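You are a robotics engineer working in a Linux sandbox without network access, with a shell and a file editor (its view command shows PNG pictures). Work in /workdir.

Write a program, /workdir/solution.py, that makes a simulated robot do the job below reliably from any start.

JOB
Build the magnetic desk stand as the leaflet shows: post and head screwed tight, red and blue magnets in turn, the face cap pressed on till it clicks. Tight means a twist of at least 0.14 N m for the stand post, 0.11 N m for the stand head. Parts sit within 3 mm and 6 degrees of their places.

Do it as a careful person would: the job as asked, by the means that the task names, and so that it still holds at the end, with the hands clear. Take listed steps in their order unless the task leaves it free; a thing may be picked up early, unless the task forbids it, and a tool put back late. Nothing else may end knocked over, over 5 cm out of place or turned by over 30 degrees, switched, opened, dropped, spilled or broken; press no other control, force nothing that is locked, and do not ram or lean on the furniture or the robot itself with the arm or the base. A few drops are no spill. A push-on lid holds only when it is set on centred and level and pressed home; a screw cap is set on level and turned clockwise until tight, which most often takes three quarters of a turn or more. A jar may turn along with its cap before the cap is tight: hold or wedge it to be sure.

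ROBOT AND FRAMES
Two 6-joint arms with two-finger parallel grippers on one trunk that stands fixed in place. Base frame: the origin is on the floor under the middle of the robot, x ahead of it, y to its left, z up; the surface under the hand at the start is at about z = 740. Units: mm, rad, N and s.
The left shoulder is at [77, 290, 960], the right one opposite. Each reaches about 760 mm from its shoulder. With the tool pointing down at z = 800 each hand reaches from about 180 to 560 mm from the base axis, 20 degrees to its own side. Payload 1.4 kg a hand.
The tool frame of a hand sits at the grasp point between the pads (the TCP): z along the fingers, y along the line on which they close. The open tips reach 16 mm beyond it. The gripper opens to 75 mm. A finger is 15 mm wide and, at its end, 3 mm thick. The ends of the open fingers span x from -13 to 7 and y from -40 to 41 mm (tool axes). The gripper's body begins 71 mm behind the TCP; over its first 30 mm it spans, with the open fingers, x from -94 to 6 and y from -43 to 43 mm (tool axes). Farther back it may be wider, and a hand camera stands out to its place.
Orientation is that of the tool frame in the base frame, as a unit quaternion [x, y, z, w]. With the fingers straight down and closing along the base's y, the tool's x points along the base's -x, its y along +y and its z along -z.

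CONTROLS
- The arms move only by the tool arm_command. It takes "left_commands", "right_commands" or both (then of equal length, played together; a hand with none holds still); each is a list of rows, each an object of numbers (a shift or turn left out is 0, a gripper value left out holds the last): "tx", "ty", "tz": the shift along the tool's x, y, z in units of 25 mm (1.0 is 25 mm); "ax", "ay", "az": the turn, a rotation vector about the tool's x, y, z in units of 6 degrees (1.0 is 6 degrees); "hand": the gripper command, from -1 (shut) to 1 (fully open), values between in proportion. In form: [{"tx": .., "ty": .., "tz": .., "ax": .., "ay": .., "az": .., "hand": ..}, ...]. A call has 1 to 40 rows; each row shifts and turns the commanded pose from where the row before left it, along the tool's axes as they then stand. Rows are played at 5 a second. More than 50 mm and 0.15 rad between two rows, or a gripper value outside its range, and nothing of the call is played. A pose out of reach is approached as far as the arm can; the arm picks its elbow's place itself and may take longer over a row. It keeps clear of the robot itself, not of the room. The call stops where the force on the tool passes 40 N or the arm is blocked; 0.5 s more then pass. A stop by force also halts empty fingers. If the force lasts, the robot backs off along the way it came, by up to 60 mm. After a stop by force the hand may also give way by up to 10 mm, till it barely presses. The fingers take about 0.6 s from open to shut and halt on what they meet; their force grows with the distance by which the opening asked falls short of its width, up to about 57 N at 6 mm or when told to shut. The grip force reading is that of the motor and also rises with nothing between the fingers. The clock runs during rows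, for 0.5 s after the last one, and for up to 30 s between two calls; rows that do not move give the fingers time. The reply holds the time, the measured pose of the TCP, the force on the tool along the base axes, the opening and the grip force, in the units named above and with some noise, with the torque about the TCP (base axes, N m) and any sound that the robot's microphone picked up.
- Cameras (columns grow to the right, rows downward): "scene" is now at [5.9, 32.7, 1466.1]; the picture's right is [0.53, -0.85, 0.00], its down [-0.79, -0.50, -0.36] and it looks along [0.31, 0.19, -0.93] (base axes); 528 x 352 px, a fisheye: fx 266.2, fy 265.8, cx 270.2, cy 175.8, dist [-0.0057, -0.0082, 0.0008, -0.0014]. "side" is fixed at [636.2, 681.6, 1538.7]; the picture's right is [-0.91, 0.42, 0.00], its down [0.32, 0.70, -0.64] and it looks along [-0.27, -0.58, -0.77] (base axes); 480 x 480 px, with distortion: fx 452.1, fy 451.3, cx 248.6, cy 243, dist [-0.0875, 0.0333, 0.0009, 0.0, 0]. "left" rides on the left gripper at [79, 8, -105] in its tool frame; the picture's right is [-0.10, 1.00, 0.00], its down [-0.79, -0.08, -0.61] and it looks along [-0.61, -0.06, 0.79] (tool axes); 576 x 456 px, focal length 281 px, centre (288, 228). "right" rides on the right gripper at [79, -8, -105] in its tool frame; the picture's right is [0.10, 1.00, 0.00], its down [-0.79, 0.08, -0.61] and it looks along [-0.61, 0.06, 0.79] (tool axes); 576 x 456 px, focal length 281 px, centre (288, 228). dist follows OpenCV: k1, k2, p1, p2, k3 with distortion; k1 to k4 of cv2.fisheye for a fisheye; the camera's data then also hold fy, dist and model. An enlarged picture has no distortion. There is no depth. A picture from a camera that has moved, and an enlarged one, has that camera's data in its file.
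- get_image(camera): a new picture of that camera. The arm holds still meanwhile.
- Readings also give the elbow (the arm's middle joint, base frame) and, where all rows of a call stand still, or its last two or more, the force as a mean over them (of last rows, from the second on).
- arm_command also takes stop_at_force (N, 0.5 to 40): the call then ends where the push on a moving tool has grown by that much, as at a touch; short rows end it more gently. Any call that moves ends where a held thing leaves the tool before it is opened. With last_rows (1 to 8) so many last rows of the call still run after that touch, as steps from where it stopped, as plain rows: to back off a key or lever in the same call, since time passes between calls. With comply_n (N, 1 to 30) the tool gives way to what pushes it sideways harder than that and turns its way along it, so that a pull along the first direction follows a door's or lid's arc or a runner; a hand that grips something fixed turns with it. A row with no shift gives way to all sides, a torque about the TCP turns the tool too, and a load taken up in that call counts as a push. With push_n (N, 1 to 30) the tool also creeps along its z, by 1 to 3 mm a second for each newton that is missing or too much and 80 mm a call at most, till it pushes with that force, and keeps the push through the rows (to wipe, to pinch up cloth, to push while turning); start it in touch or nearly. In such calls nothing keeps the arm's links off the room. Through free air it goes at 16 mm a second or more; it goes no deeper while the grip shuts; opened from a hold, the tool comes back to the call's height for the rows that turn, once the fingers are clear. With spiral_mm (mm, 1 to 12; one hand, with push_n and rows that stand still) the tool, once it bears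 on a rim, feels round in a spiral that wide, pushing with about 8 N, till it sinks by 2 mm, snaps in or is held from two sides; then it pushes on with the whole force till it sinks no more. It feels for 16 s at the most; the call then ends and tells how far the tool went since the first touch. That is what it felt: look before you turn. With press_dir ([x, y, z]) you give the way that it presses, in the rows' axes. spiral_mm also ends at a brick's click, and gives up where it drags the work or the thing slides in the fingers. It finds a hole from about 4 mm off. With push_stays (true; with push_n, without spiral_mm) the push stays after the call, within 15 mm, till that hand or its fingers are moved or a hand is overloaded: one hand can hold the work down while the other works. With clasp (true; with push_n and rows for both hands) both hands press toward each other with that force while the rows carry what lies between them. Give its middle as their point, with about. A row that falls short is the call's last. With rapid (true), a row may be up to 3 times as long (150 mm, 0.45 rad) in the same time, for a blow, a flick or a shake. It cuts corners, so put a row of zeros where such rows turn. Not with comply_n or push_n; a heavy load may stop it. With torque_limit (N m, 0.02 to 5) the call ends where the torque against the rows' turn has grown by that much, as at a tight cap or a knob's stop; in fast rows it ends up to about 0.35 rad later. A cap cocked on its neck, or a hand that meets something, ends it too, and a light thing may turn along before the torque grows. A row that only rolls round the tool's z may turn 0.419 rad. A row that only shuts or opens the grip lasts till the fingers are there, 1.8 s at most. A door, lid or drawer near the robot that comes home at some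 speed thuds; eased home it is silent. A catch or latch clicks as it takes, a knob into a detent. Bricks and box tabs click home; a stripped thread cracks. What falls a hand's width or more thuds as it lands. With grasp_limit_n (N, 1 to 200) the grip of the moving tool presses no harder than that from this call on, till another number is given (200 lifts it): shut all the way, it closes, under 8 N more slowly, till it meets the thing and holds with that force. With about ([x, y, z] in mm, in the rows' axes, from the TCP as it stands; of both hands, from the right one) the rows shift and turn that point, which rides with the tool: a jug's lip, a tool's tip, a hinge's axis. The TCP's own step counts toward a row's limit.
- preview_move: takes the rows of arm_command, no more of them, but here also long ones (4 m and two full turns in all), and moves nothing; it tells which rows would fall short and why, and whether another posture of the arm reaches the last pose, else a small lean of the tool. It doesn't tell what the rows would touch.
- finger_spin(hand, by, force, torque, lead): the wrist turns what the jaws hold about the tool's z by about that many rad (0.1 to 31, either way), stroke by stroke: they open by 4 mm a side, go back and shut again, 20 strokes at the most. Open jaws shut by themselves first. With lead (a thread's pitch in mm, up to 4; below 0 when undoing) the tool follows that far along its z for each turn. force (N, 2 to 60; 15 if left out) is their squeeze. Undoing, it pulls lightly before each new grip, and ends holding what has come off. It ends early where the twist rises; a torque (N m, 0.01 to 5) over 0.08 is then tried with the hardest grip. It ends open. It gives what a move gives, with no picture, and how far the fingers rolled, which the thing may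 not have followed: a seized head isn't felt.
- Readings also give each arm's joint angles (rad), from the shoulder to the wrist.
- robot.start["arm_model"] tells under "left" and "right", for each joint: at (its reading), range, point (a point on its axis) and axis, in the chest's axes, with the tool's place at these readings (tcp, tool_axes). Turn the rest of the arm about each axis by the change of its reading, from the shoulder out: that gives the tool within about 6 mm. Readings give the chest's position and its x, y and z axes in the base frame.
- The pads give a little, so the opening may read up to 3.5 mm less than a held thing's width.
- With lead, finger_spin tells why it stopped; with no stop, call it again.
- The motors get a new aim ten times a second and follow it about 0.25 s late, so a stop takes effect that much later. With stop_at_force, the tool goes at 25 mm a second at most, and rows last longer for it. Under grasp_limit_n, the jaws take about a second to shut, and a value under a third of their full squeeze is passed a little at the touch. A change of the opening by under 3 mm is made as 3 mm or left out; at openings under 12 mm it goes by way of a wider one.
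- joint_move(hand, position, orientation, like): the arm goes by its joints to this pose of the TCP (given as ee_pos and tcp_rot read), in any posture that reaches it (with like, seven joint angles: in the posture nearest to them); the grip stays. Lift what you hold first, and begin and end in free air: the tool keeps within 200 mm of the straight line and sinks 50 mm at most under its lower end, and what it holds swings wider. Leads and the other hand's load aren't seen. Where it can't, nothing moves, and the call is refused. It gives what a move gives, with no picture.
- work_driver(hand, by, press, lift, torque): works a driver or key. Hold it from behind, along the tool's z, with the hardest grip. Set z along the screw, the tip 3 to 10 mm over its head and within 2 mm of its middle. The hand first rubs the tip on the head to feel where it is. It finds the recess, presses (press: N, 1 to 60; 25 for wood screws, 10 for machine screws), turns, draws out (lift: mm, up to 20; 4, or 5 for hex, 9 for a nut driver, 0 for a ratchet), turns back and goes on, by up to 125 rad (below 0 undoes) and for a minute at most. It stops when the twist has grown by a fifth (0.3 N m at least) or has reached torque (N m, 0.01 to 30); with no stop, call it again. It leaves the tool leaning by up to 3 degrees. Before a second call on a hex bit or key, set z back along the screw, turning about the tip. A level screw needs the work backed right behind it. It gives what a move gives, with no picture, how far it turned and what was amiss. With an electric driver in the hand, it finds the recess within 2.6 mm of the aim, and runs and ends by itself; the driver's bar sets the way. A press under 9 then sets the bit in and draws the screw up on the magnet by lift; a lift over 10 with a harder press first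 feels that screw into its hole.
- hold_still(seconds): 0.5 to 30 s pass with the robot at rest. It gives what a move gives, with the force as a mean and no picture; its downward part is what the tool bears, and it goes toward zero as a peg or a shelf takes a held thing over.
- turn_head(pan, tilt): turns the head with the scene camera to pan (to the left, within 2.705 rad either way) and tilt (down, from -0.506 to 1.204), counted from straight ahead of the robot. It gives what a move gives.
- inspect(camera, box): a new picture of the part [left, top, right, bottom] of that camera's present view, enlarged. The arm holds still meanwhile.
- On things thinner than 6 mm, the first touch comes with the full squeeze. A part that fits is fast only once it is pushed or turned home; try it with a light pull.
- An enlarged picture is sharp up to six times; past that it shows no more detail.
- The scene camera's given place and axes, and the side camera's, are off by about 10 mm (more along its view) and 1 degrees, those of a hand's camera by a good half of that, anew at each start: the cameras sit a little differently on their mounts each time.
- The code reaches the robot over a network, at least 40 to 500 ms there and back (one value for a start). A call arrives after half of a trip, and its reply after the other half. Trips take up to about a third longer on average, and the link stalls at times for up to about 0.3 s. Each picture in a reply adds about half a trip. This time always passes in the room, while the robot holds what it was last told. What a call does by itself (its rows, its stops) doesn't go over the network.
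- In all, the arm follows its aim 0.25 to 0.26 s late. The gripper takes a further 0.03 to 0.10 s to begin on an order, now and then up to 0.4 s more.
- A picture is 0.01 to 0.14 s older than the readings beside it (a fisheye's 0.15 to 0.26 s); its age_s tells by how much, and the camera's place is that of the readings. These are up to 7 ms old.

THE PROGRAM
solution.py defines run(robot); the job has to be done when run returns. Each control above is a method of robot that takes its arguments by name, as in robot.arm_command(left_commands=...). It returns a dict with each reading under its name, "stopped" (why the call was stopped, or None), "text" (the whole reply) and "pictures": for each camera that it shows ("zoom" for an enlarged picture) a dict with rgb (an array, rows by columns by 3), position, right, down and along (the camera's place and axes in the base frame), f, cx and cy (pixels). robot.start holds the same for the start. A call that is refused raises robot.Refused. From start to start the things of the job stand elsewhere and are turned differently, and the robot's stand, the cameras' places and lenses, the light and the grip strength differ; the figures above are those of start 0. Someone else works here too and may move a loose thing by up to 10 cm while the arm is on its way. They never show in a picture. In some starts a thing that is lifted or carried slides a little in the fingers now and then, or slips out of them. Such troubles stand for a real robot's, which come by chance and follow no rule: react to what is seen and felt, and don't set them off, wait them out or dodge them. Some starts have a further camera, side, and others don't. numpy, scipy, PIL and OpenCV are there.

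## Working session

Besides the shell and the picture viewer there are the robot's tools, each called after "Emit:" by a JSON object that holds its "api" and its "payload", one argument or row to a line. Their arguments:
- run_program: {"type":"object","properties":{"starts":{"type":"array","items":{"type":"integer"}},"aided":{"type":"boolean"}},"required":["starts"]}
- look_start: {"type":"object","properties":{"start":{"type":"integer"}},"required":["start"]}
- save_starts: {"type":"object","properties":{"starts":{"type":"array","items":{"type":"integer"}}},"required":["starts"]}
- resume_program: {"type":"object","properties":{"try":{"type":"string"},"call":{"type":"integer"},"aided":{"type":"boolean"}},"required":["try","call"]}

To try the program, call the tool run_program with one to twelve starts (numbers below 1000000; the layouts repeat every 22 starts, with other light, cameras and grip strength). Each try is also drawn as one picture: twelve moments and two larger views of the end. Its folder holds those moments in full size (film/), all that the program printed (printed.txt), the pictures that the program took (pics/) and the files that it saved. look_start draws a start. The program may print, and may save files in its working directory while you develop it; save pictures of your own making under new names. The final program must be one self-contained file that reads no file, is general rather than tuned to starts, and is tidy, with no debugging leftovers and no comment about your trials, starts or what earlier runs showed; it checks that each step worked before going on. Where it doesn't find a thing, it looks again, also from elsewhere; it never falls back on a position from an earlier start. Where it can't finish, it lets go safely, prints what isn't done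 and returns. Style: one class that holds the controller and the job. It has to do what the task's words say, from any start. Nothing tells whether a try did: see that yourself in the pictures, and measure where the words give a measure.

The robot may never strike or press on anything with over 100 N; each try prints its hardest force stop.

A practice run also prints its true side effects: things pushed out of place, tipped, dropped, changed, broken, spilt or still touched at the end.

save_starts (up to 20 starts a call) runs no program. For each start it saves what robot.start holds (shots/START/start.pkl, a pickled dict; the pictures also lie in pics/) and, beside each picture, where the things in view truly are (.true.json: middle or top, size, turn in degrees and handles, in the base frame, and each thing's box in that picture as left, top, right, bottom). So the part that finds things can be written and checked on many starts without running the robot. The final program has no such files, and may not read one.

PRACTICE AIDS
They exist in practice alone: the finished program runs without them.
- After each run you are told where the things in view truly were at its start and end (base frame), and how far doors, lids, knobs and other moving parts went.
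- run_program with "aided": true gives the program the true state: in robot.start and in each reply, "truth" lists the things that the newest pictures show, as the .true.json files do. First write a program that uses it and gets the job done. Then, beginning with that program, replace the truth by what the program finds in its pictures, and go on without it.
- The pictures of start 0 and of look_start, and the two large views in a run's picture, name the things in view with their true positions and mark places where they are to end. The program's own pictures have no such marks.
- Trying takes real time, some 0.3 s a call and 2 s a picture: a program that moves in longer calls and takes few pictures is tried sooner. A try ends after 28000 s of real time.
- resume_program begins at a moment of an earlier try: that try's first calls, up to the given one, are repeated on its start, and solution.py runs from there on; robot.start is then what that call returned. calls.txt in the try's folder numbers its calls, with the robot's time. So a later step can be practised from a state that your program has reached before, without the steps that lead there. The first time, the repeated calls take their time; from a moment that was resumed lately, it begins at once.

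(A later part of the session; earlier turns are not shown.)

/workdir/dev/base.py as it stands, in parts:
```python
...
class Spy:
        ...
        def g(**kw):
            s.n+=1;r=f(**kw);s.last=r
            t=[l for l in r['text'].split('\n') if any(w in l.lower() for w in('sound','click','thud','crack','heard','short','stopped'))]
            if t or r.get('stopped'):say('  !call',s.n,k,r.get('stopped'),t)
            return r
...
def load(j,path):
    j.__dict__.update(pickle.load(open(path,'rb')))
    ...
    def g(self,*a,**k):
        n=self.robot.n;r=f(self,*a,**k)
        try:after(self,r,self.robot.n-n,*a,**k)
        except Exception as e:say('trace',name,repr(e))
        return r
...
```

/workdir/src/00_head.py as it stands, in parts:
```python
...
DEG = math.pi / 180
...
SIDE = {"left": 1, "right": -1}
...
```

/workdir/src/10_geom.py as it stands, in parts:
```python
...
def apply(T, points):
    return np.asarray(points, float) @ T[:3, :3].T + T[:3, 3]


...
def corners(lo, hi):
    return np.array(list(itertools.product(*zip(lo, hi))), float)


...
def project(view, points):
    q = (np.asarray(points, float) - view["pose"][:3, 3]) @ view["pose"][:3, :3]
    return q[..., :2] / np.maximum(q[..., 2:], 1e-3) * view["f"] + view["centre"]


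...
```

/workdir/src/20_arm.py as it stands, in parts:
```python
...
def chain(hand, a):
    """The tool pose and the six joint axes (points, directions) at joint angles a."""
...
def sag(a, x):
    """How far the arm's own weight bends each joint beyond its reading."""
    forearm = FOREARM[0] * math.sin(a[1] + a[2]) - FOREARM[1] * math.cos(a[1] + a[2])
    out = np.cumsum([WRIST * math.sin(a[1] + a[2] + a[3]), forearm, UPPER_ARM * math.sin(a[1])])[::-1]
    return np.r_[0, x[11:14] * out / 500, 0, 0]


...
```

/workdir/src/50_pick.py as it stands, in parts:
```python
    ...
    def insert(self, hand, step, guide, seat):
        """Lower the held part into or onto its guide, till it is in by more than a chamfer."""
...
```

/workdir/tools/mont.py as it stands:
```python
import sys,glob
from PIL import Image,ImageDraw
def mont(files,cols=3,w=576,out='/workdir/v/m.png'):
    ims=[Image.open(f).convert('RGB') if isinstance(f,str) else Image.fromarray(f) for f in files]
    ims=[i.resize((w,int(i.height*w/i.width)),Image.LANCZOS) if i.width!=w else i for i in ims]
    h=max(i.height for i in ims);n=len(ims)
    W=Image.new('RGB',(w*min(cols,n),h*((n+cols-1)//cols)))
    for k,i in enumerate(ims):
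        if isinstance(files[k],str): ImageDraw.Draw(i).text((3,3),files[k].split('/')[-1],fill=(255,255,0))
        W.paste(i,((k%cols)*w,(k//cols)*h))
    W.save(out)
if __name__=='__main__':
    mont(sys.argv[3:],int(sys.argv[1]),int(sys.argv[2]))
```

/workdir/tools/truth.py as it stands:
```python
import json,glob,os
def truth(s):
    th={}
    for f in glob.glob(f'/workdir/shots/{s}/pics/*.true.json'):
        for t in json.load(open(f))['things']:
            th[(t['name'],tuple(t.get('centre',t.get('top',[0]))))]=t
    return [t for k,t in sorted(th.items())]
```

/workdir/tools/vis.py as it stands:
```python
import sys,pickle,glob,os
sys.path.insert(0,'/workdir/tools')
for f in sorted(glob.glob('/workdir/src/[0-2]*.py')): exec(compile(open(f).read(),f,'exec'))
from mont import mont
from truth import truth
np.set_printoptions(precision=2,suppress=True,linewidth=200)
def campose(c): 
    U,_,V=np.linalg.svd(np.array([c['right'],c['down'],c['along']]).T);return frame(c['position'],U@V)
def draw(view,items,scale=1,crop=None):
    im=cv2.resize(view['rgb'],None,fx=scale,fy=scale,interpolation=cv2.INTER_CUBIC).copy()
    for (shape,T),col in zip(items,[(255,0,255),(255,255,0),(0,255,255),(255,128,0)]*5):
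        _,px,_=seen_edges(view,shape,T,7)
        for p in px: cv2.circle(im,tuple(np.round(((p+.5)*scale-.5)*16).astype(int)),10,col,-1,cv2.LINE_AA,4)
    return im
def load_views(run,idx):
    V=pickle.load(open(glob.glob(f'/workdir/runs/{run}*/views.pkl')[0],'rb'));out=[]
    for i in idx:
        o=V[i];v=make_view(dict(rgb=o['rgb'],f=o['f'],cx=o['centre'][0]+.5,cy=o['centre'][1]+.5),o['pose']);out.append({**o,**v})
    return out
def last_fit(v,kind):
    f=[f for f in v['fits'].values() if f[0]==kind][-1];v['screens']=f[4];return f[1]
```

View /workdir/v/m.png

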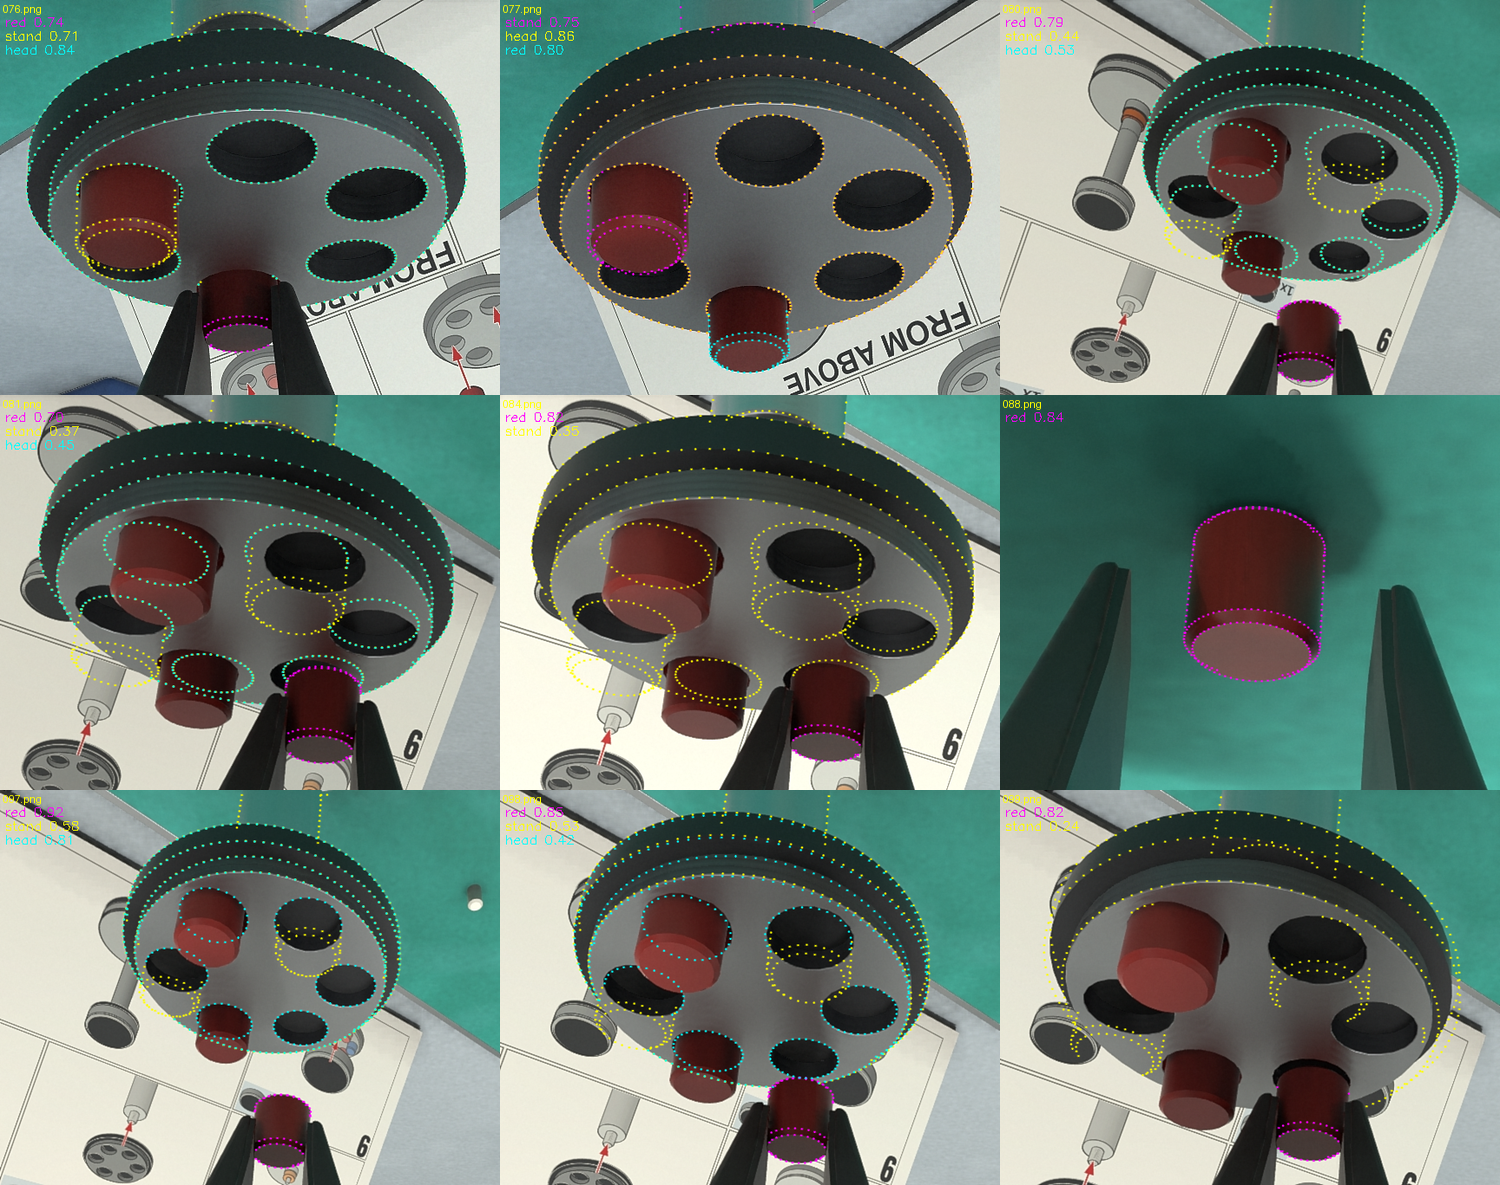

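```bash
cd /workdir && cat > /tmp/k3.py <<'E'
import sys;sys.path.insert(0,'/workdir/tools')
from vis import *
W=pickle.load(open('runs/%s/wr.pkl'%sys.argv[1],'rb'))
calls=[l.split() for l in open('runs/%s/calls.txt'%sys.argv[1])]
a,b=int(sys.argv[2]),int(sys.argv[3])
print(len(W),sum(c[-1]=='arm_command' for c in calls))
for i in range(a,b):
    w=W[i];p=W[i-1]
    print(i,w[0][0],'q',w[2]/DEG,'dq',(w[2]-p[2])/DEG,'lag',(w[1]-w[2])/DEG,np.array(w[3]),w[5])
E
grep -c arm_command runs/025_start3/calls.txt; awk '$NF=="arm_command"{n++; if($1==411||$1==480||$1==499)print $1,n}' runs/025_start3/calls.txt; python3 /tmp/k3.py 025_start3 296 326
```

```text
422
411 305
480 360
499 370
420 422
296 l q [-34.59  43.61  57.92  51.48  -0.39  -2.19] dq [-0.02  0.01 -0.   -0.14  0.19  0.  ] lag [-0.39  1.9   0.   -1.1   1.21 -0.  ] [-1.   1.   1.8] red
297 l q [-34.53  43.53  57.98  51.47  -0.64  -2.18] dq [ 0.06 -0.08  0.06 -0.01 -0.25  0.  ] lag [-0.45  0.08 -0.06  0.01  0.25 -0.  ] [-0.6 -0.6  0.4] red
298 l q [-34.54  43.53  57.97  51.47  -0.64  -2.18] dq [-0.01 -0.01 -0.01 -0.   -0.   -0.  ] lag [-0.44  0.01  0.01  0.    0.    0.  ] [-0.9  1.3 -0.1] red
299 l q [-34.45  41.22  58.29  51.85  -0.69  -2.17] dq [ 0.09 -2.3   0.32  0.38 -0.05  0.02] lag [-0.53 -1.89 -0.32  0.81  0.05 -0.02] [ 1.4 -1.2  0.1] None
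300 l q [-34.61  36.69  58.59  56.38  -0.69  -2.11] dq [-0.17 -4.54  0.29  4.52 -0.01  0.06] lag [-0.37 -1.33 -0.29  0.66  0.01 -0.06] [ 0.1  0.2 -0.2] None
301 l q [ 50.02   0.28 103.91  75.43   1.2   -0.01] dq [ 84.63 -36.41  45.33  19.05   1.9    2.1 ] lag [ 0.12 -1.36  1.31  0.77 -0.42  0.78] [2.5 2.3 0.2] None
302 r q [ 21.55  24.67  74.4   67.1   28.39 -64.98] dq [-28.47  24.39 -29.51  -8.33  27.18 -64.98] lag [ 0.2   1.32 -1.34 -0.63  1.23 -1.04] [-2.9 -0.9 -1.9] None
303 r q [ 20.79  49.06  73.17  42.88  31.6  -65.9 ] dq [ -0.76  24.4   -1.23 -24.22   3.21  -0.92] lag [ 0.49  3.25 -0.15 -2.69 -1.91 -0.18] [-4.9 -5.9  6.1] None
304 r q [ 20.58  49.21  74.01  41.07  32.97 -65.78] dq [-0.21  0.14  0.84 -1.8   1.38  0.13] lag [ 1.12  4.57  1.52 -2.07 -4.92  1.03] [-1.2 -5.8 11.3] None
305 r q [ 20.58  49.    73.89  40.99  33.58 -66.52] dq [-0.   -0.21 -0.13 -0.08  0.6  -0.75] lag [ 1.12  0.21  0.13  0.08 -0.6   0.75] [ 0.  -2.8  2. ] None
306 r q [ 20.61  49.02  73.81  41.08  33.49 -66.58] dq [ 0.03  0.02 -0.07  0.08 -0.09 -0.06] lag [ 1.09 -0.02  0.07 -0.08  0.09  0.06] [-2.2 -3.3  1.6] None
307 r q [ 20.61  49.52  72.73  41.43  33.49 -66.58] dq [ 0.01  0.5  -1.08  0.35  0.   -0.  ] lag [ 1.08 -0.5   1.08 -0.35 -0.    0.  ] [ 1.3 -2.1  0.7] None
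308 r q [ 20.6   50.01  71.82  42.26  33.63 -66.69] dq [-0.02  0.49 -0.91  0.83  0.13 -0.11] lag [ 1.1  -0.49  0.91 -0.83 -0.13  0.11] [ 1.6 -1.9  1.8] None
309 r q [ 20.56  50.6   70.73  44.    33.66 -66.7 ] dq [-0.03  0.58 -1.1   1.74  0.03 -0.01] lag [ 1.13 -0.58  1.1  -1.74 -0.03  0.01] [ 2.3 -1.8  2.9] None
310 r q [ 20.6   50.75  70.47  44.5   33.67 -66.71] dq [ 0.04  0.15 -0.25  0.49  0.01 -0.02] lag [ 1.1  -0.15  0.25 -0.49 -0.01  0.02] [-0.8 -3.2  2. ] None
311 r q [ 20.57  51.02  70.01  44.57  33.79 -66.72] dq [-0.03  0.28 -0.46  0.07  0.12 -0.01] lag [ 1.13 -0.28  0.46 -0.07 -0.12  0.01] [-0.9 -2.8  0.6] None
312 r q [ 20.56  51.47  69.19  44.96  33.89 -66.73] dq [-0.02  0.45 -0.82  0.39  0.1  -0.01] lag [ 1.14 -0.45  0.82 -0.39 -0.1   0.01] [ 0.4 -2.4  1.3] None
313 r q [ 20.45  51.69  68.85  45.4   33.9  -67.76] dq [-0.1   0.22 -0.34  0.44  0.01 -1.03] lag [ 1.24 -0.22  0.34 -0.44 -0.01  1.03] [ 0.5 -2.5  1.4] None
314 r q [ 20.51  52.09  68.11  46.28  33.89 -67.81] dq [ 0.05  0.4  -0.74  0.88 -0.01 -0.05] lag [ 1.19 -0.4   0.74 -0.88  0.01  0.05] [ 2.1 -2.6  2.5] None
315 r q [ 20.49  52.61  67.3   46.55  34.01 -67.82] dq [-0.02  0.52 -0.81  0.27  0.12 -0.  ] lag [ 1.21 -0.52  0.81 -0.27 -0.12  0.  ] [ 1.8 -2.8  2.1] None
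316 r q [ 20.55  53.04  66.43  47.72  33.98 -67.79] dq [ 0.07  0.43 -0.88  1.17 -0.03  0.02] lag [ 1.14 -0.43  0.88 -1.17  0.03 -0.02] [-1.8 -2.5  2.5] None
317 r q [ 21.22  58.18  66.36  46.78  29.51 -67.33] dq [ 0.66  5.13 -0.07 -0.95 -4.47  0.46] lag [ 0.44  1.08  0.07 -0.68 -1.28  0.83] [-1.2 -1.4  2.8] None
318 r q [ 21.35  58.08  66.29  46.93  29.96 -67.39] dq [ 0.14 -0.09 -0.07  0.15  0.45 -0.06] lag [ 0.31  0.09  0.07 -0.15 -0.45  0.06] [-2.1 -1.3 -0.8] None
319 r q [ 21.32  58.08  66.31  46.95  30.01 -67.41] dq [-0.03 -0.    0.02  0.02  0.05 -0.02] lag [ 0.34  0.   -0.02 -0.02 -0.05  0.02] [-0.2 -0.7 -0.5] None
320 r q [ 21.29  58.01  66.31  46.93  30.01 -67.42] dq [-0.03 -0.07  0.   -0.02  0.   -0.  ] lag [ 0.37  0.07 -0.    0.02 -0.    0.  ] [ 0.4 -0.2  0.2] None
321 r q [ 21.32  58.    66.31  46.93  29.99 -67.41] dq [ 0.02 -0.01 -0.01  0.   -0.02  0.01] lag [ 0.35  0.01  0.01 -0.    0.02 -0.01] [0.8 0.1 0.1] None
322 r q [ 21.32  58.    66.31  46.93  29.99 -67.41] dq [0. 0. 0. 0. 0. 0.] lag [0.35 0.   0.   0.   0.   0.  ] [2.9 0.5 0.2] None
323 r q [ 21.33  57.8   66.28  46.92  29.98 -67.39] dq [ 0.01 -0.2  -0.03 -0.01 -0.01  0.02] lag [ 0.33  0.2   0.03  0.01  0.01 -0.02] [ 2.5  0.4 -0.3] None
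324 r q [ 21.32  57.79  66.27  46.91  30.02 -67.39] dq [-0.01 -0.01 -0.01 -0.01  0.04  0.  ] lag [ 0.34  0.01  0.01  0.01 -0.04 -0.  ] [ 2.7 -0.4 -0.2] None
325 r q [ 21.07  55.11  66.18  49.67  29.98 -66.99] dq [-0.25 -2.68 -0.09  2.75 -0.03  0.4 ] lag [-0.03 -2.1   0.09  0.54  0.03  0.65] [ 2.1  0.5 -0.5] red
```

```bash
cd /workdir && python3 /tmp/k3.py 025_start3 353 373 | cut -c1-200; sed -n 476,482p runs/025_start3/calls.txt; python3 /tmp/k3.py 025_start3 0 12 | cut -c1-200; ls runs/025_start3/film
```

```text
420 422
353 r q [ 15.56 -36.5  136.19  45.1    2.26  -0.31] dq [ -0.23 -42.3   -0.68  41.39   0.04  -0.12] lag [-0.   -0.76  0.68  1.11 -0.04  0.12] [0.6 0.1 0.3] None
354 r q [-49.42   1.21 104.3   75.6   -0.31   0.5 ] dq [-64.99  37.7  -31.88  30.51  -2.57   0.81] lag [-0.75  0.44 -1.18  0.65 -0.65  0.3 ] [-0.8  0.8 -0.4] None
355 r q [ 16.29 -29.9  131.41  51.25   2.89  -3.35] dq [ 65.72 -31.1   27.11 -24.36   3.2   -3.85] lag [ 0.48 -0.91  1.42 -0.98  0.43 -0.54] [ 1.6 -1.   1.2] None
356 r q [ 16.49  18.1  132.25   4.4    2.31  -3.08] dq [  0.2   48.     0.84 -46.85  -0.57   0.27] lag [ 0.31  0.55  0.63 -1.36 -0.76  0.66] [-0.6 -1.2  1.4] None
357 r q [ 16.5   19.69 131.48   2.69   2.4   -3.11] dq [ 0.01  1.59 -0.77 -1.71  0.09 -0.03] lag [ 0.36  0.9  -0.7  -1.38 -0.09  0.03] [-1.5 -0.9  0.7] None
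358 r q [ 16.54  21.99 131.53   1.24   2.42  -3.09] dq [ 0.04  2.3   0.05 -1.45  0.01  0.02] lag [ 0.35  1.05 -0.05 -1.12 -0.01 -0.02] [-0.9 -1.1  1.9] None
359 r q [ 16.47  23.23 131.48   0.38   2.37  -3.09] dq [-0.07  1.24 -0.04 -0.86 -0.04 -0.  ] lag [0. 0. 0. 0. 0. 0.] [-1.1 -0.1  5.7] None
360 r q [ 16.39  23.19 131.48   0.39   2.59  -3.1 ] dq [-0.08 -0.04 -0.    0.01  0.22 -0.01] lag [ 0.08  0.04  0.   -0.01 -0.22  0.01] [ 0.7 -0.2  0.2] None
361 r q [ 16.22  15.21 131.38   6.48   2.68  -3.11] dq [-0.18 -7.97 -0.1   6.09  0.08 -0.01] lag [-0.24 -1.39  0.1   1.08 -0.08  0.01] [ 2.4  1.5 -0.5] None
362 r q [ 16.08 -30.82 130.68  51.69   2.68  -3.33] dq [ -0.13 -46.03  -0.7   45.21   0.    -0.22] lag [-0.1  -0.43  0.7   1.22 -0.    0.22] [0.4 0.5 2.4] None
363 r q [-49.89   0.7  104.32  75.69  -0.17  -0.1 ] dq [-65.97  31.52 -26.36  24.    -2.85   3.22] lag [-0.36  0.71 -1.26  0.71 -0.67  0.87] [-1.9  1.9 -1.3] None
364 r q [ 16.68 -30.74 132.38  51.01   2.63  -3.09] dq [ 66.57 -31.44  28.05 -24.69   2.8   -2.98] lag [ 0.14 -0.4   0.54 -0.51  0.61 -0.83] [1.3 0.2 1.9] None
365 r q [ 16.43  17.7  132.08   3.46   2.15  -2.92] dq [ -0.25  48.44  -0.29 -47.55  -0.48   0.17] lag [-0.18  0.8  -1.36 -0.56 -0.57 -0.17] [-1.7  0.1  0.5] None
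366 r q [ 16.4   19.21 132.16   1.92   2.39  -3.5 ] dq [-0.03  1.51  0.08 -1.54  0.25 -0.58] lag [-0.44  1.31 -0.08 -0.58  0.82 -0.79] [-0.6  0.4  1.2] None
367 r q [ 16.28  21.43 132.15  -0.3    2.28  -3.39] dq [-0.12  2.23 -0.02 -2.22 -0.12  0.11] lag [-0.29  1.26  0.02 -0.53  0.12 -0.11] [-0.7 -0.1  1.5] None
368 r q [ 16.33  22.9  132.11  -0.19   2.3   -3.36] dq [ 0.06  1.47 -0.04  0.11  0.03  0.03] lag [-0.    0.   -0.    0.02 -0.   -0.03] [-2.1 -0.2  5.2] None
369 r q [ 16.37  22.88 132.09  -0.18   2.39  -3.39] dq [ 0.04 -0.02 -0.01  0.02  0.09 -0.03] lag [-0.04  0.02  0.01 -0.02 -0.09  0.03] [0.  0.4 0.1] None
370 r q [ 16.28  14.79 132.01   5.9    2.37  -3.35] dq [-0.09 -8.09 -0.09  6.08 -0.02  0.04] lag [-0.3  -1.28  0.09  1.02  0.02 -0.04] [ 1.5  0.4 -1.4] None
371 r q [ 15.97 -31.61 131.23  51.68   2.5   -3.49] dq [ -0.31 -46.4   -0.77  45.78   0.13  -0.14] lag [ 0.01 -0.23  0.77  0.75 -0.13  0.14] [-0.2  1.3  1. ] None
372 r q [-50.2    0.59 104.3   75.91  -0.2   -0.17] dq [-66.17  32.19 -26.94  24.23  -2.7    3.33] lag [-0.02  0.76 -1.14  0.36 -0.61  0.95] [-1.4  1.5 -1.5] None
476 799.3 s inspect
477 801.6 s arm_command
478 803.5 s arm_command
479 803.6 s inspect
480 804.9 s arm_command
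481 805.9 s arm_command
482 807.9 s arm_command
420 422
0 l q [-41.83  12.47  81.    86.3   -0.23 -41.02] dq [  8.1   12.34 -24.11  11.18   0.46 -40.93] lag [-0.01 -0.06  0.05 -1.03  0.03  0.03] [-0.6  0.6  0.3] None
1 l q [ 49.6   -9.79 103.73  84.99   1.09  -0.11] dq [ 91.42 -22.26  22.73  -1.3    1.32  40.91] lag [ 0.55 -1.26  1.48 -0.09 -0.37  0.83] [1.6 1.5 1.4] None
2 l q [ 50.12   1.14 104.31  75.66  -0.09   0.58] dq [ 0.52 10.93  0.58 -9.34 -1.18  0.69] lag [ 0.03  0.49  0.9  -0.93 -0.63 -0.69] [-0.8  0.5  1.7] None
3 r q [14.89  8.76 94.77 76.22  0.6  14.4 ] dq [-35.22   7.62  -9.54   0.56   0.69  13.82] lag [ 0.01 -0.96  0.08  0.65  0.01 -0.  ] [ 1.2 -0.8 -0.1] None
4 r q [-49.71   0.16 104.23  75.12  -0.32  -0.14] dq [-64.61  -8.6    9.46  -1.09  -0.92 -14.53] lag [-0.43 -1.03  0.98 -0.39 -0.4  -0.58] [ 1.1 -1.9  0.3] None
5 r q [ 39.12   4.14 100.51  75.92   0.81  -1.09] dq [88.83  3.97 -3.72  0.8   1.13 -0.96] lag [ 0.12  1.24 -1.13  0.25 -0.09 -0.69] [-2.5 -1.4 -1. ] None
6 r q [ 39.06  29.83 101.02  50.01   0.21  -0.92] dq [ -0.06  25.69   0.51 -25.91  -0.6    0.17] lag [-0.21  0.89 -0.51 -0.54 -0.93 -0.17] [-1.5 -0.9  0.3] None
7 r q [ 39.01  29.79 101.01  50.07   0.28  -0.9 ] dq [-0.05 -0.04 -0.01  0.06  0.08  0.02] lag [-0.16  0.04  0.01 -0.06 -0.08 -0.02] [ 0.3 -0.5  0.7] None
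8 r q [ 38.96  21.57 100.89  57.53   0.28  -0.96] dq [-0.06 -8.21 -0.12  7.46 -0.   -0.06] lag [-0.11 -0.58  0.12  0.8   0.    0.06] [ 0.7  1.2 -0.6] None
9 r q [34.32 42.87 67.35 64.69  0.26 -2.57] dq [ -4.64  21.3  -33.54   7.15  -0.02  -1.6 ] lag [-0.22  1.31 -1.16  0.7   0.02 -0.62] [-4.4 -2.2 -1.3] None
10 r q [33.38 31.49 87.2  46.59  1.81 -3.59] dq [ -0.94 -11.38  19.85 -18.1    1.55  -1.03] lag [-0.52 -1.91  1.13 -0.94  0.9  -0.91] [2.5 3.  0.2] None
11 r q [33.28 38.   87.52 38.63  1.99 -3.51] dq [-0.1   6.51  0.32 -7.96  0.17  0.09] lag [-0.42  1.14 -0.32 -0.19  0.73 -0.09] [0.2 0.4 1. ] None
00_0s.png
01_41s.png
02_74s.png
03_120s.png
04_172s.png
05_242s.png
06_376s.png
07_520s.png
08_677s.png
09_790s.png
10_899s.png
11_960s.png
```

View /workdir/runs/025_start3/film.png

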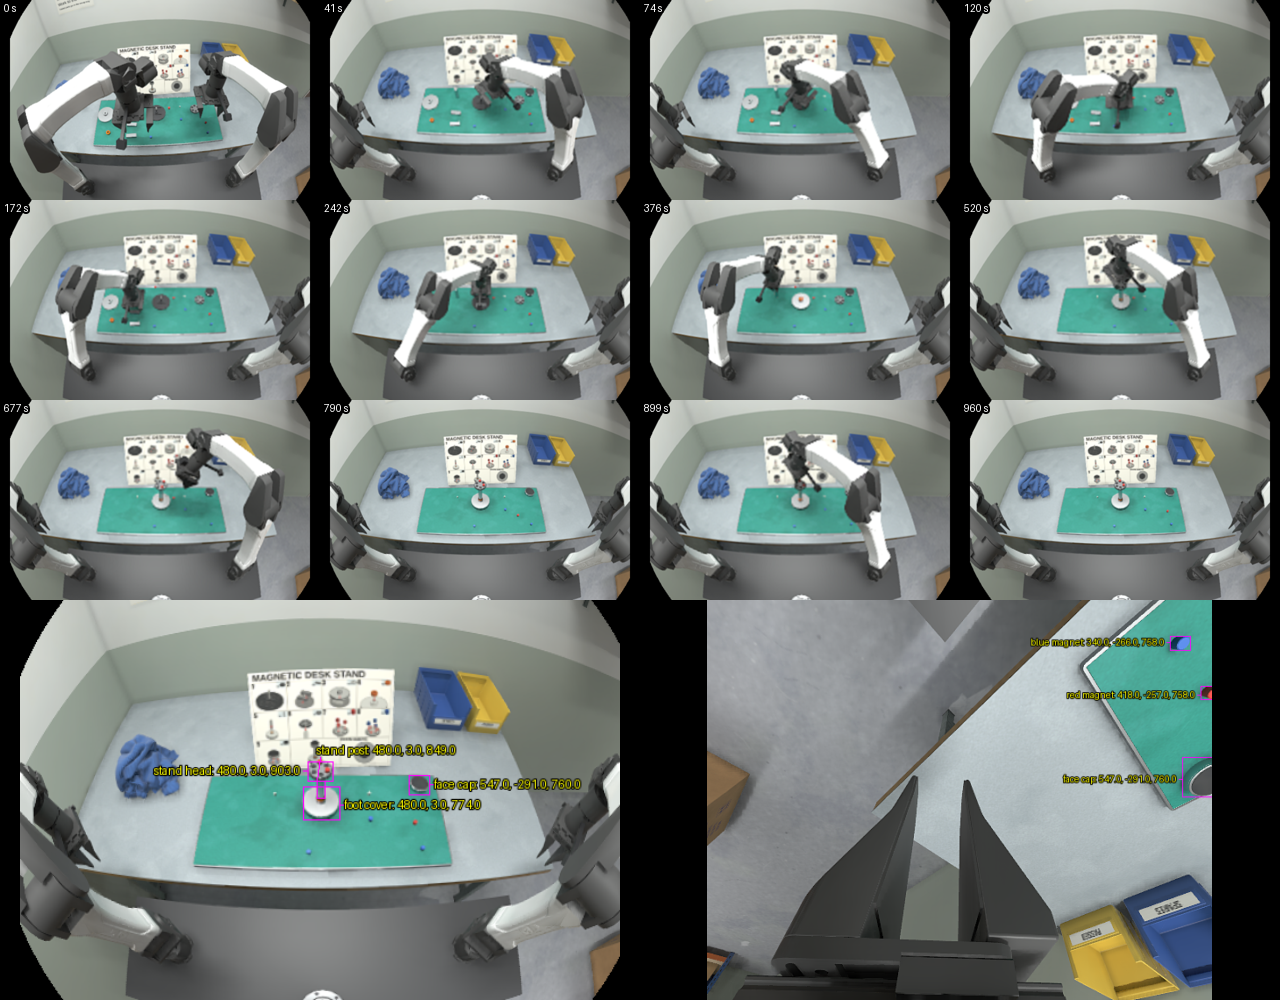

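```bash
cd /workdir && cat > /tmp/w.py <<'E'
import sys;sys.path.insert(0,'/workdir/tools')
from vis import *
out=[]
for s in range(0,12):
    S=pickle.load(open('shots/%d/start.pkl'%s,'rb'))
    if 'side' not in S['pictures']:continue
    p=S['pictures']['side'];C=campose(p)
    K=np.array([[p['f'],0,p['cx']],[0,p['fy'],p['cy']],[0,0,1]]);im=cv2.undistort(p['rgb'],K,np.array(p['dist']))
    v=dict(pose=C,f=p['f'],centre=np.array([p['cx'],p['cy']])-.5)
    for hand in ['left']:
        q=S[hand+'_joint angles'];sg=SIDE[hand];a=np.array([-sg*q[0],q[1],q[3],q[4],sg*(q[5]-math.pi/2),-sg*q[6]])
        T,pts,ax=chain(hand,a);c=project(v,apply(T,(-44,0,-130)));x0,y0=(c-75).astype(int).clip(0)
        z=cv2.resize(im[y0:y0+150,x0:x0+150],None,fx=5,fy=5,interpolation=cv2.INTER_CUBIC).copy()
        z=(255*(z/255)**.6).astype(np.uint8)
        P=lambda w:tuple(((project(v,w)-(x0,y0)+.5)*5).astype(int))
        for w,r in[(pts[3],40),(pts[4],40),(apply(T,(-44,0,-120)),40)]:
            cv2.circle(z,P(w),int(5*r*v['f']/np.linalg.norm(w-C[:3,3])),(255,255,0),1)
        cs=apply(T,corners((-94,-43,-101),(6,43,-71)))
        for i in range(8):
            for j in range(i):
                if bin(i^j).count('1')==1:cv2.line(z,P(cs[i]),P(cs[j]),(255,0,255),1)
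        cv2.circle(z,P(T[:3,3]),3,(255,0,0),-1);cv2.circle(z,P(apply(T,(79,8,-105))),3,(255,0,0),-1)
        cv2.imwrite('/tmp/w%d.png'%s,z[...,::-1]);out.append('/tmp/w%d.png'%s)
print(out)
E
python3 /tmp/w.py; python3 tools/mont.py 3 520 $(ls /tmp/w?.png | head -6)
```

```text
['/tmp/w0.png', '/tmp/w1.png', '/tmp/w2.png', '/tmp/w3.png', '/tmp/w4.png', '/tmp/w5.png', '/tmp/w6.png', '/tmp/w7.png', '/tmp/w8.png', '/tmp/w9.png', '/tmp/w10.png', '/tmp/w11.png']
```

View /workdir/v/m.png

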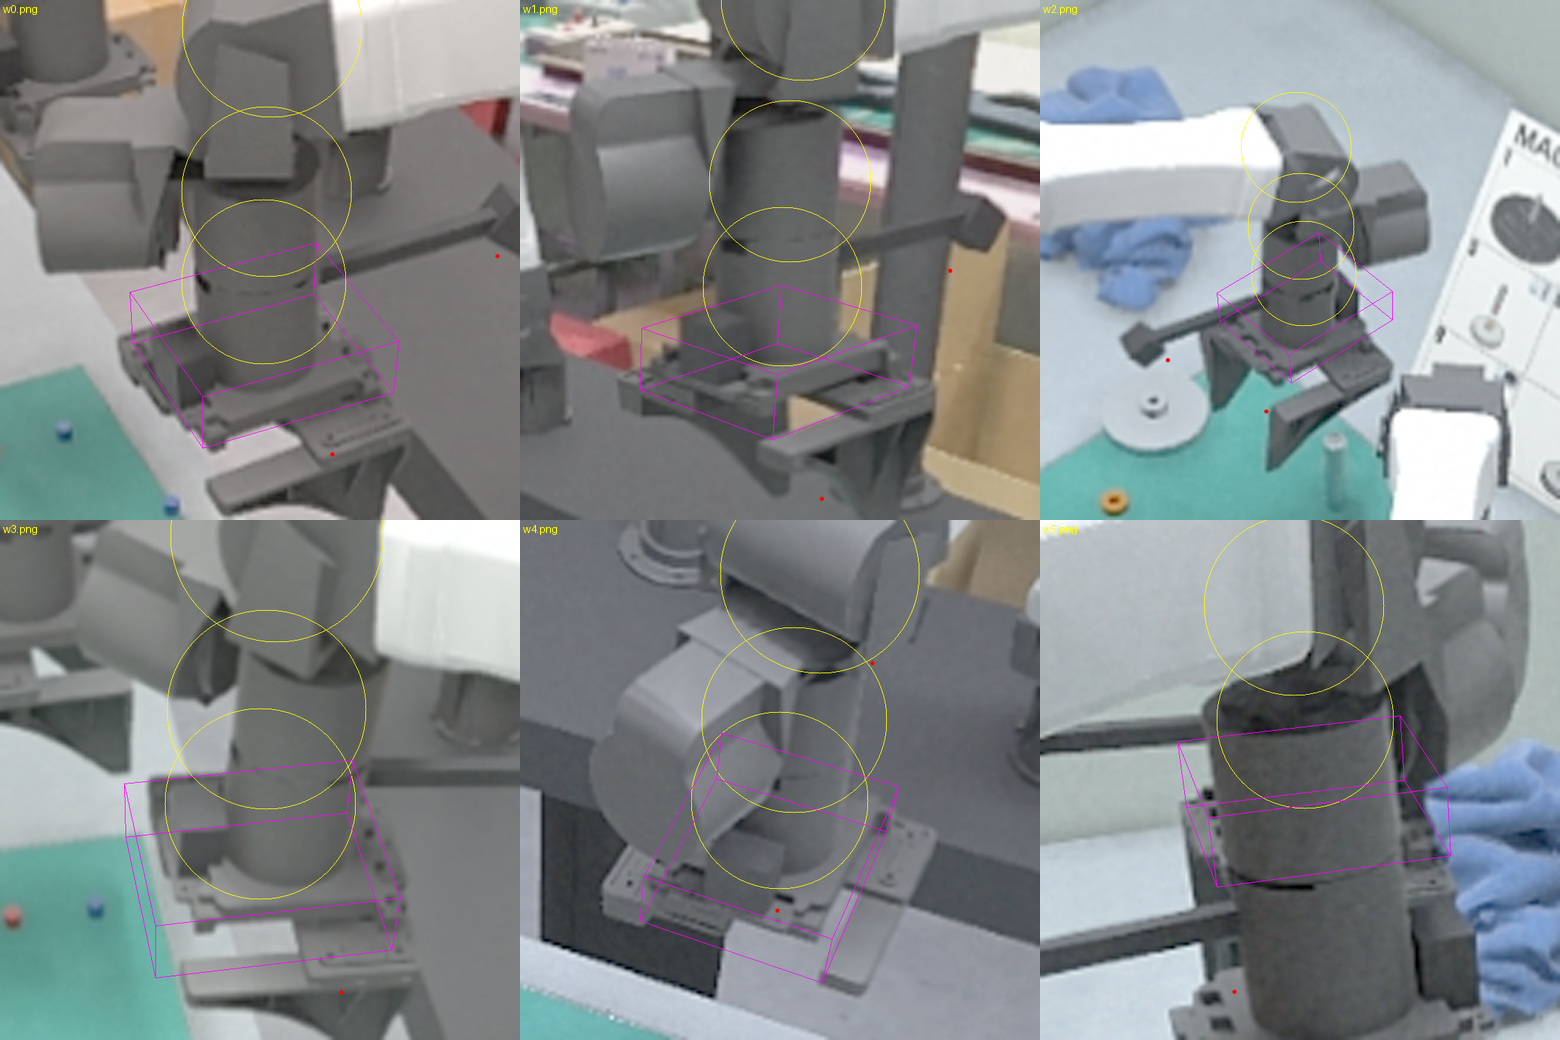

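```bash
cd /workdir && cat > /tmp/k4.py <<'E'
import sys;sys.path.insert(0,'/workdir/tools')
from vis import *
D={i:[] for i in range(6)}
for run in ['025_start0','025_start1','025_start3','024_start0']:
  for hand in SIDE:
    W=[w for w in pickle.load(open('runs/%s/wr.pkl'%run,'rb')) if w[0]==hand][:150]
    for p,w in zip(W,W[1:]):
        d=w[2]-p[2];g=sag(w[2],np.r_[np.zeros(11),1,1,1,np.zeros(6)])*500
        if w[2][2]<.8 or np.linalg.norm(w[3])>5:continue
        for i in range(6):
            if abs(d[i])>1.5*DEG:D[i].append((g[1],g[2],np.sign(d[i]),(w[1]-w[2])[i]/DEG,abs(d[i])/DEG))
for i in (1,2,3):
    X=np.array(D[i]);gi=X[:,0] if i==1 else X[:,1]
    print('joint',i)
    for lo,hi in zip(np.percentile(gi,[0,10,25,50,75]),np.percentile(gi,[10,25,50,75,100])):
        m=(gi>=lo)&(gi<=hi);print('  g',int(lo),int(hi),*['%+d: n%d %.2f sd %.2f'%(s,(m&(X[:,2]==s)).sum(),X[m&(X[:,2]==s),3].mean(),X[m&(X[:,2]==s),3].std()) for s in(1,-1)])
    for lo,hi in((1.5,3),(3,6),(6,15),(15,200)):
        m=(X[:,4]>=lo)&(X[:,4]<hi);print('  size',lo,hi,m.sum(),'%.2f sd %.2f'%((X[m,2]*X[m,3]).mean(),(X[m,2]*X[m,3]).std()))
E
python3 /tmp/k4.py
```

```text
joint 1
  g 137 270 +1: n10 0.67 sd 0.24 -1: n21 -0.97 sd 0.33
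  g 270 298 +1: n24 0.83 sd 0.22 -1: n21 -1.50 sd 0.29
  g 298 385 +1: n37 1.03 sd 0.25 -1: n39 -1.39 sd 0.43
  g 385 448 +1: n36 1.12 sd 0.35 -1: n40 -1.65 sd 0.49
  g 448 496 +1: n46 1.09 sd 0.66 -1: n30 -1.86 sd 0.48
  size 1.5 3 85 1.41 sd 0.67
  size 3 6 51 1.29 sd 0.53
  size 6 15 82 1.20 sd 0.48
  size 15 200 86 1.15 sd 0.41
joint 2
  g 213 239 +1: n11 0.77 sd 0.36 -1: n0 nan sd nan
  g 239 251 +1: n11 0.60 sd 0.36 -1: n5 -1.37 sd 0.22
  g 251 256 +1: n10 0.72 sd 0.17 -1: n17 -1.12 sd 0.31
  g 256 266 +1: n12 0.69 sd 0.55 -1: n15 -1.09 sd 0.50
  g 266 292 +1: n18 0.90 sd 0.44 -1: n9 -1.50 sd 0.61
  size 1.5 3 11 0.44 sd 0.54
  size 3 6 15 0.87 sd 0.41
  size 6 15 18 0.90 sd 0.45
  size 15 200 63 1.07 sd 0.46
joint 3
  g 183 206 +1: n6 0.54 sd 0.17 -1: n23 -0.71 sd 0.36
  g 206 234 +1: n14 0.70 sd 0.27 -1: n29 -0.62 sd 0.33
  g 234 252 +1: n33 0.73 sd 0.30 -1: n39 -0.65 sd 0.46
  g 252 263 +1: n37 0.68 sd 0.50 -1: n35 -0.75 sd 0.37
  g 263 294 +1: n39 0.89 sd 0.40 -1: n33 -0.82 sd 0.37
  size 1.5 3 76 0.60 sd 0.49
  size 3 6 56 0.65 sd 0.35
  size 6 15 72 0.80 sd 0.34
  size 15 200 84 0.83 sd 0.34/tmp/k4.py:16: RuntimeWarning: Mean of empty slice.
  m=(gi>=lo)&(gi<=hi);print('  g',int(lo),int(hi),*['%+d: n%d %.2f sd %.2f'%(s,(m&(X[:,2]==s)).sum(),X[m&(X[:,2]==s),3].mean(),X[m&(X[:,2]==s),3].std()) for s in(1,-1)])
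numpy/_core/_methods.py:144: RuntimeWarning: invalid value encountered in scalar divide
  ret = ret.dtype.type(ret / rcount)
numpy/_core/_methods.py:222: RuntimeWarning: Degrees of freedom <= 0 for slice
  ret = _var(a, axis=axis, dtype=dtype, out=out, ddof=ddof,
numpy/_core/_methods.py:180: RuntimeWarning: invalid value encountered in divide
  arrmean = um.true_divide(arrmean, div, out=arrmean,
numpy/_core/_methods.py:214: RuntimeWarning: invalid value encountered in scalar divide
  ret = ret.dtype.type(ret / rcount)
```

```bash
cd /workdir && python3 tools/mont.py 3 520 runs/025_start0/v/0{55,61,69}.png runs/025_start1/v/0{37,43,48,51,52,57}.png
```

```text
(no output)
```

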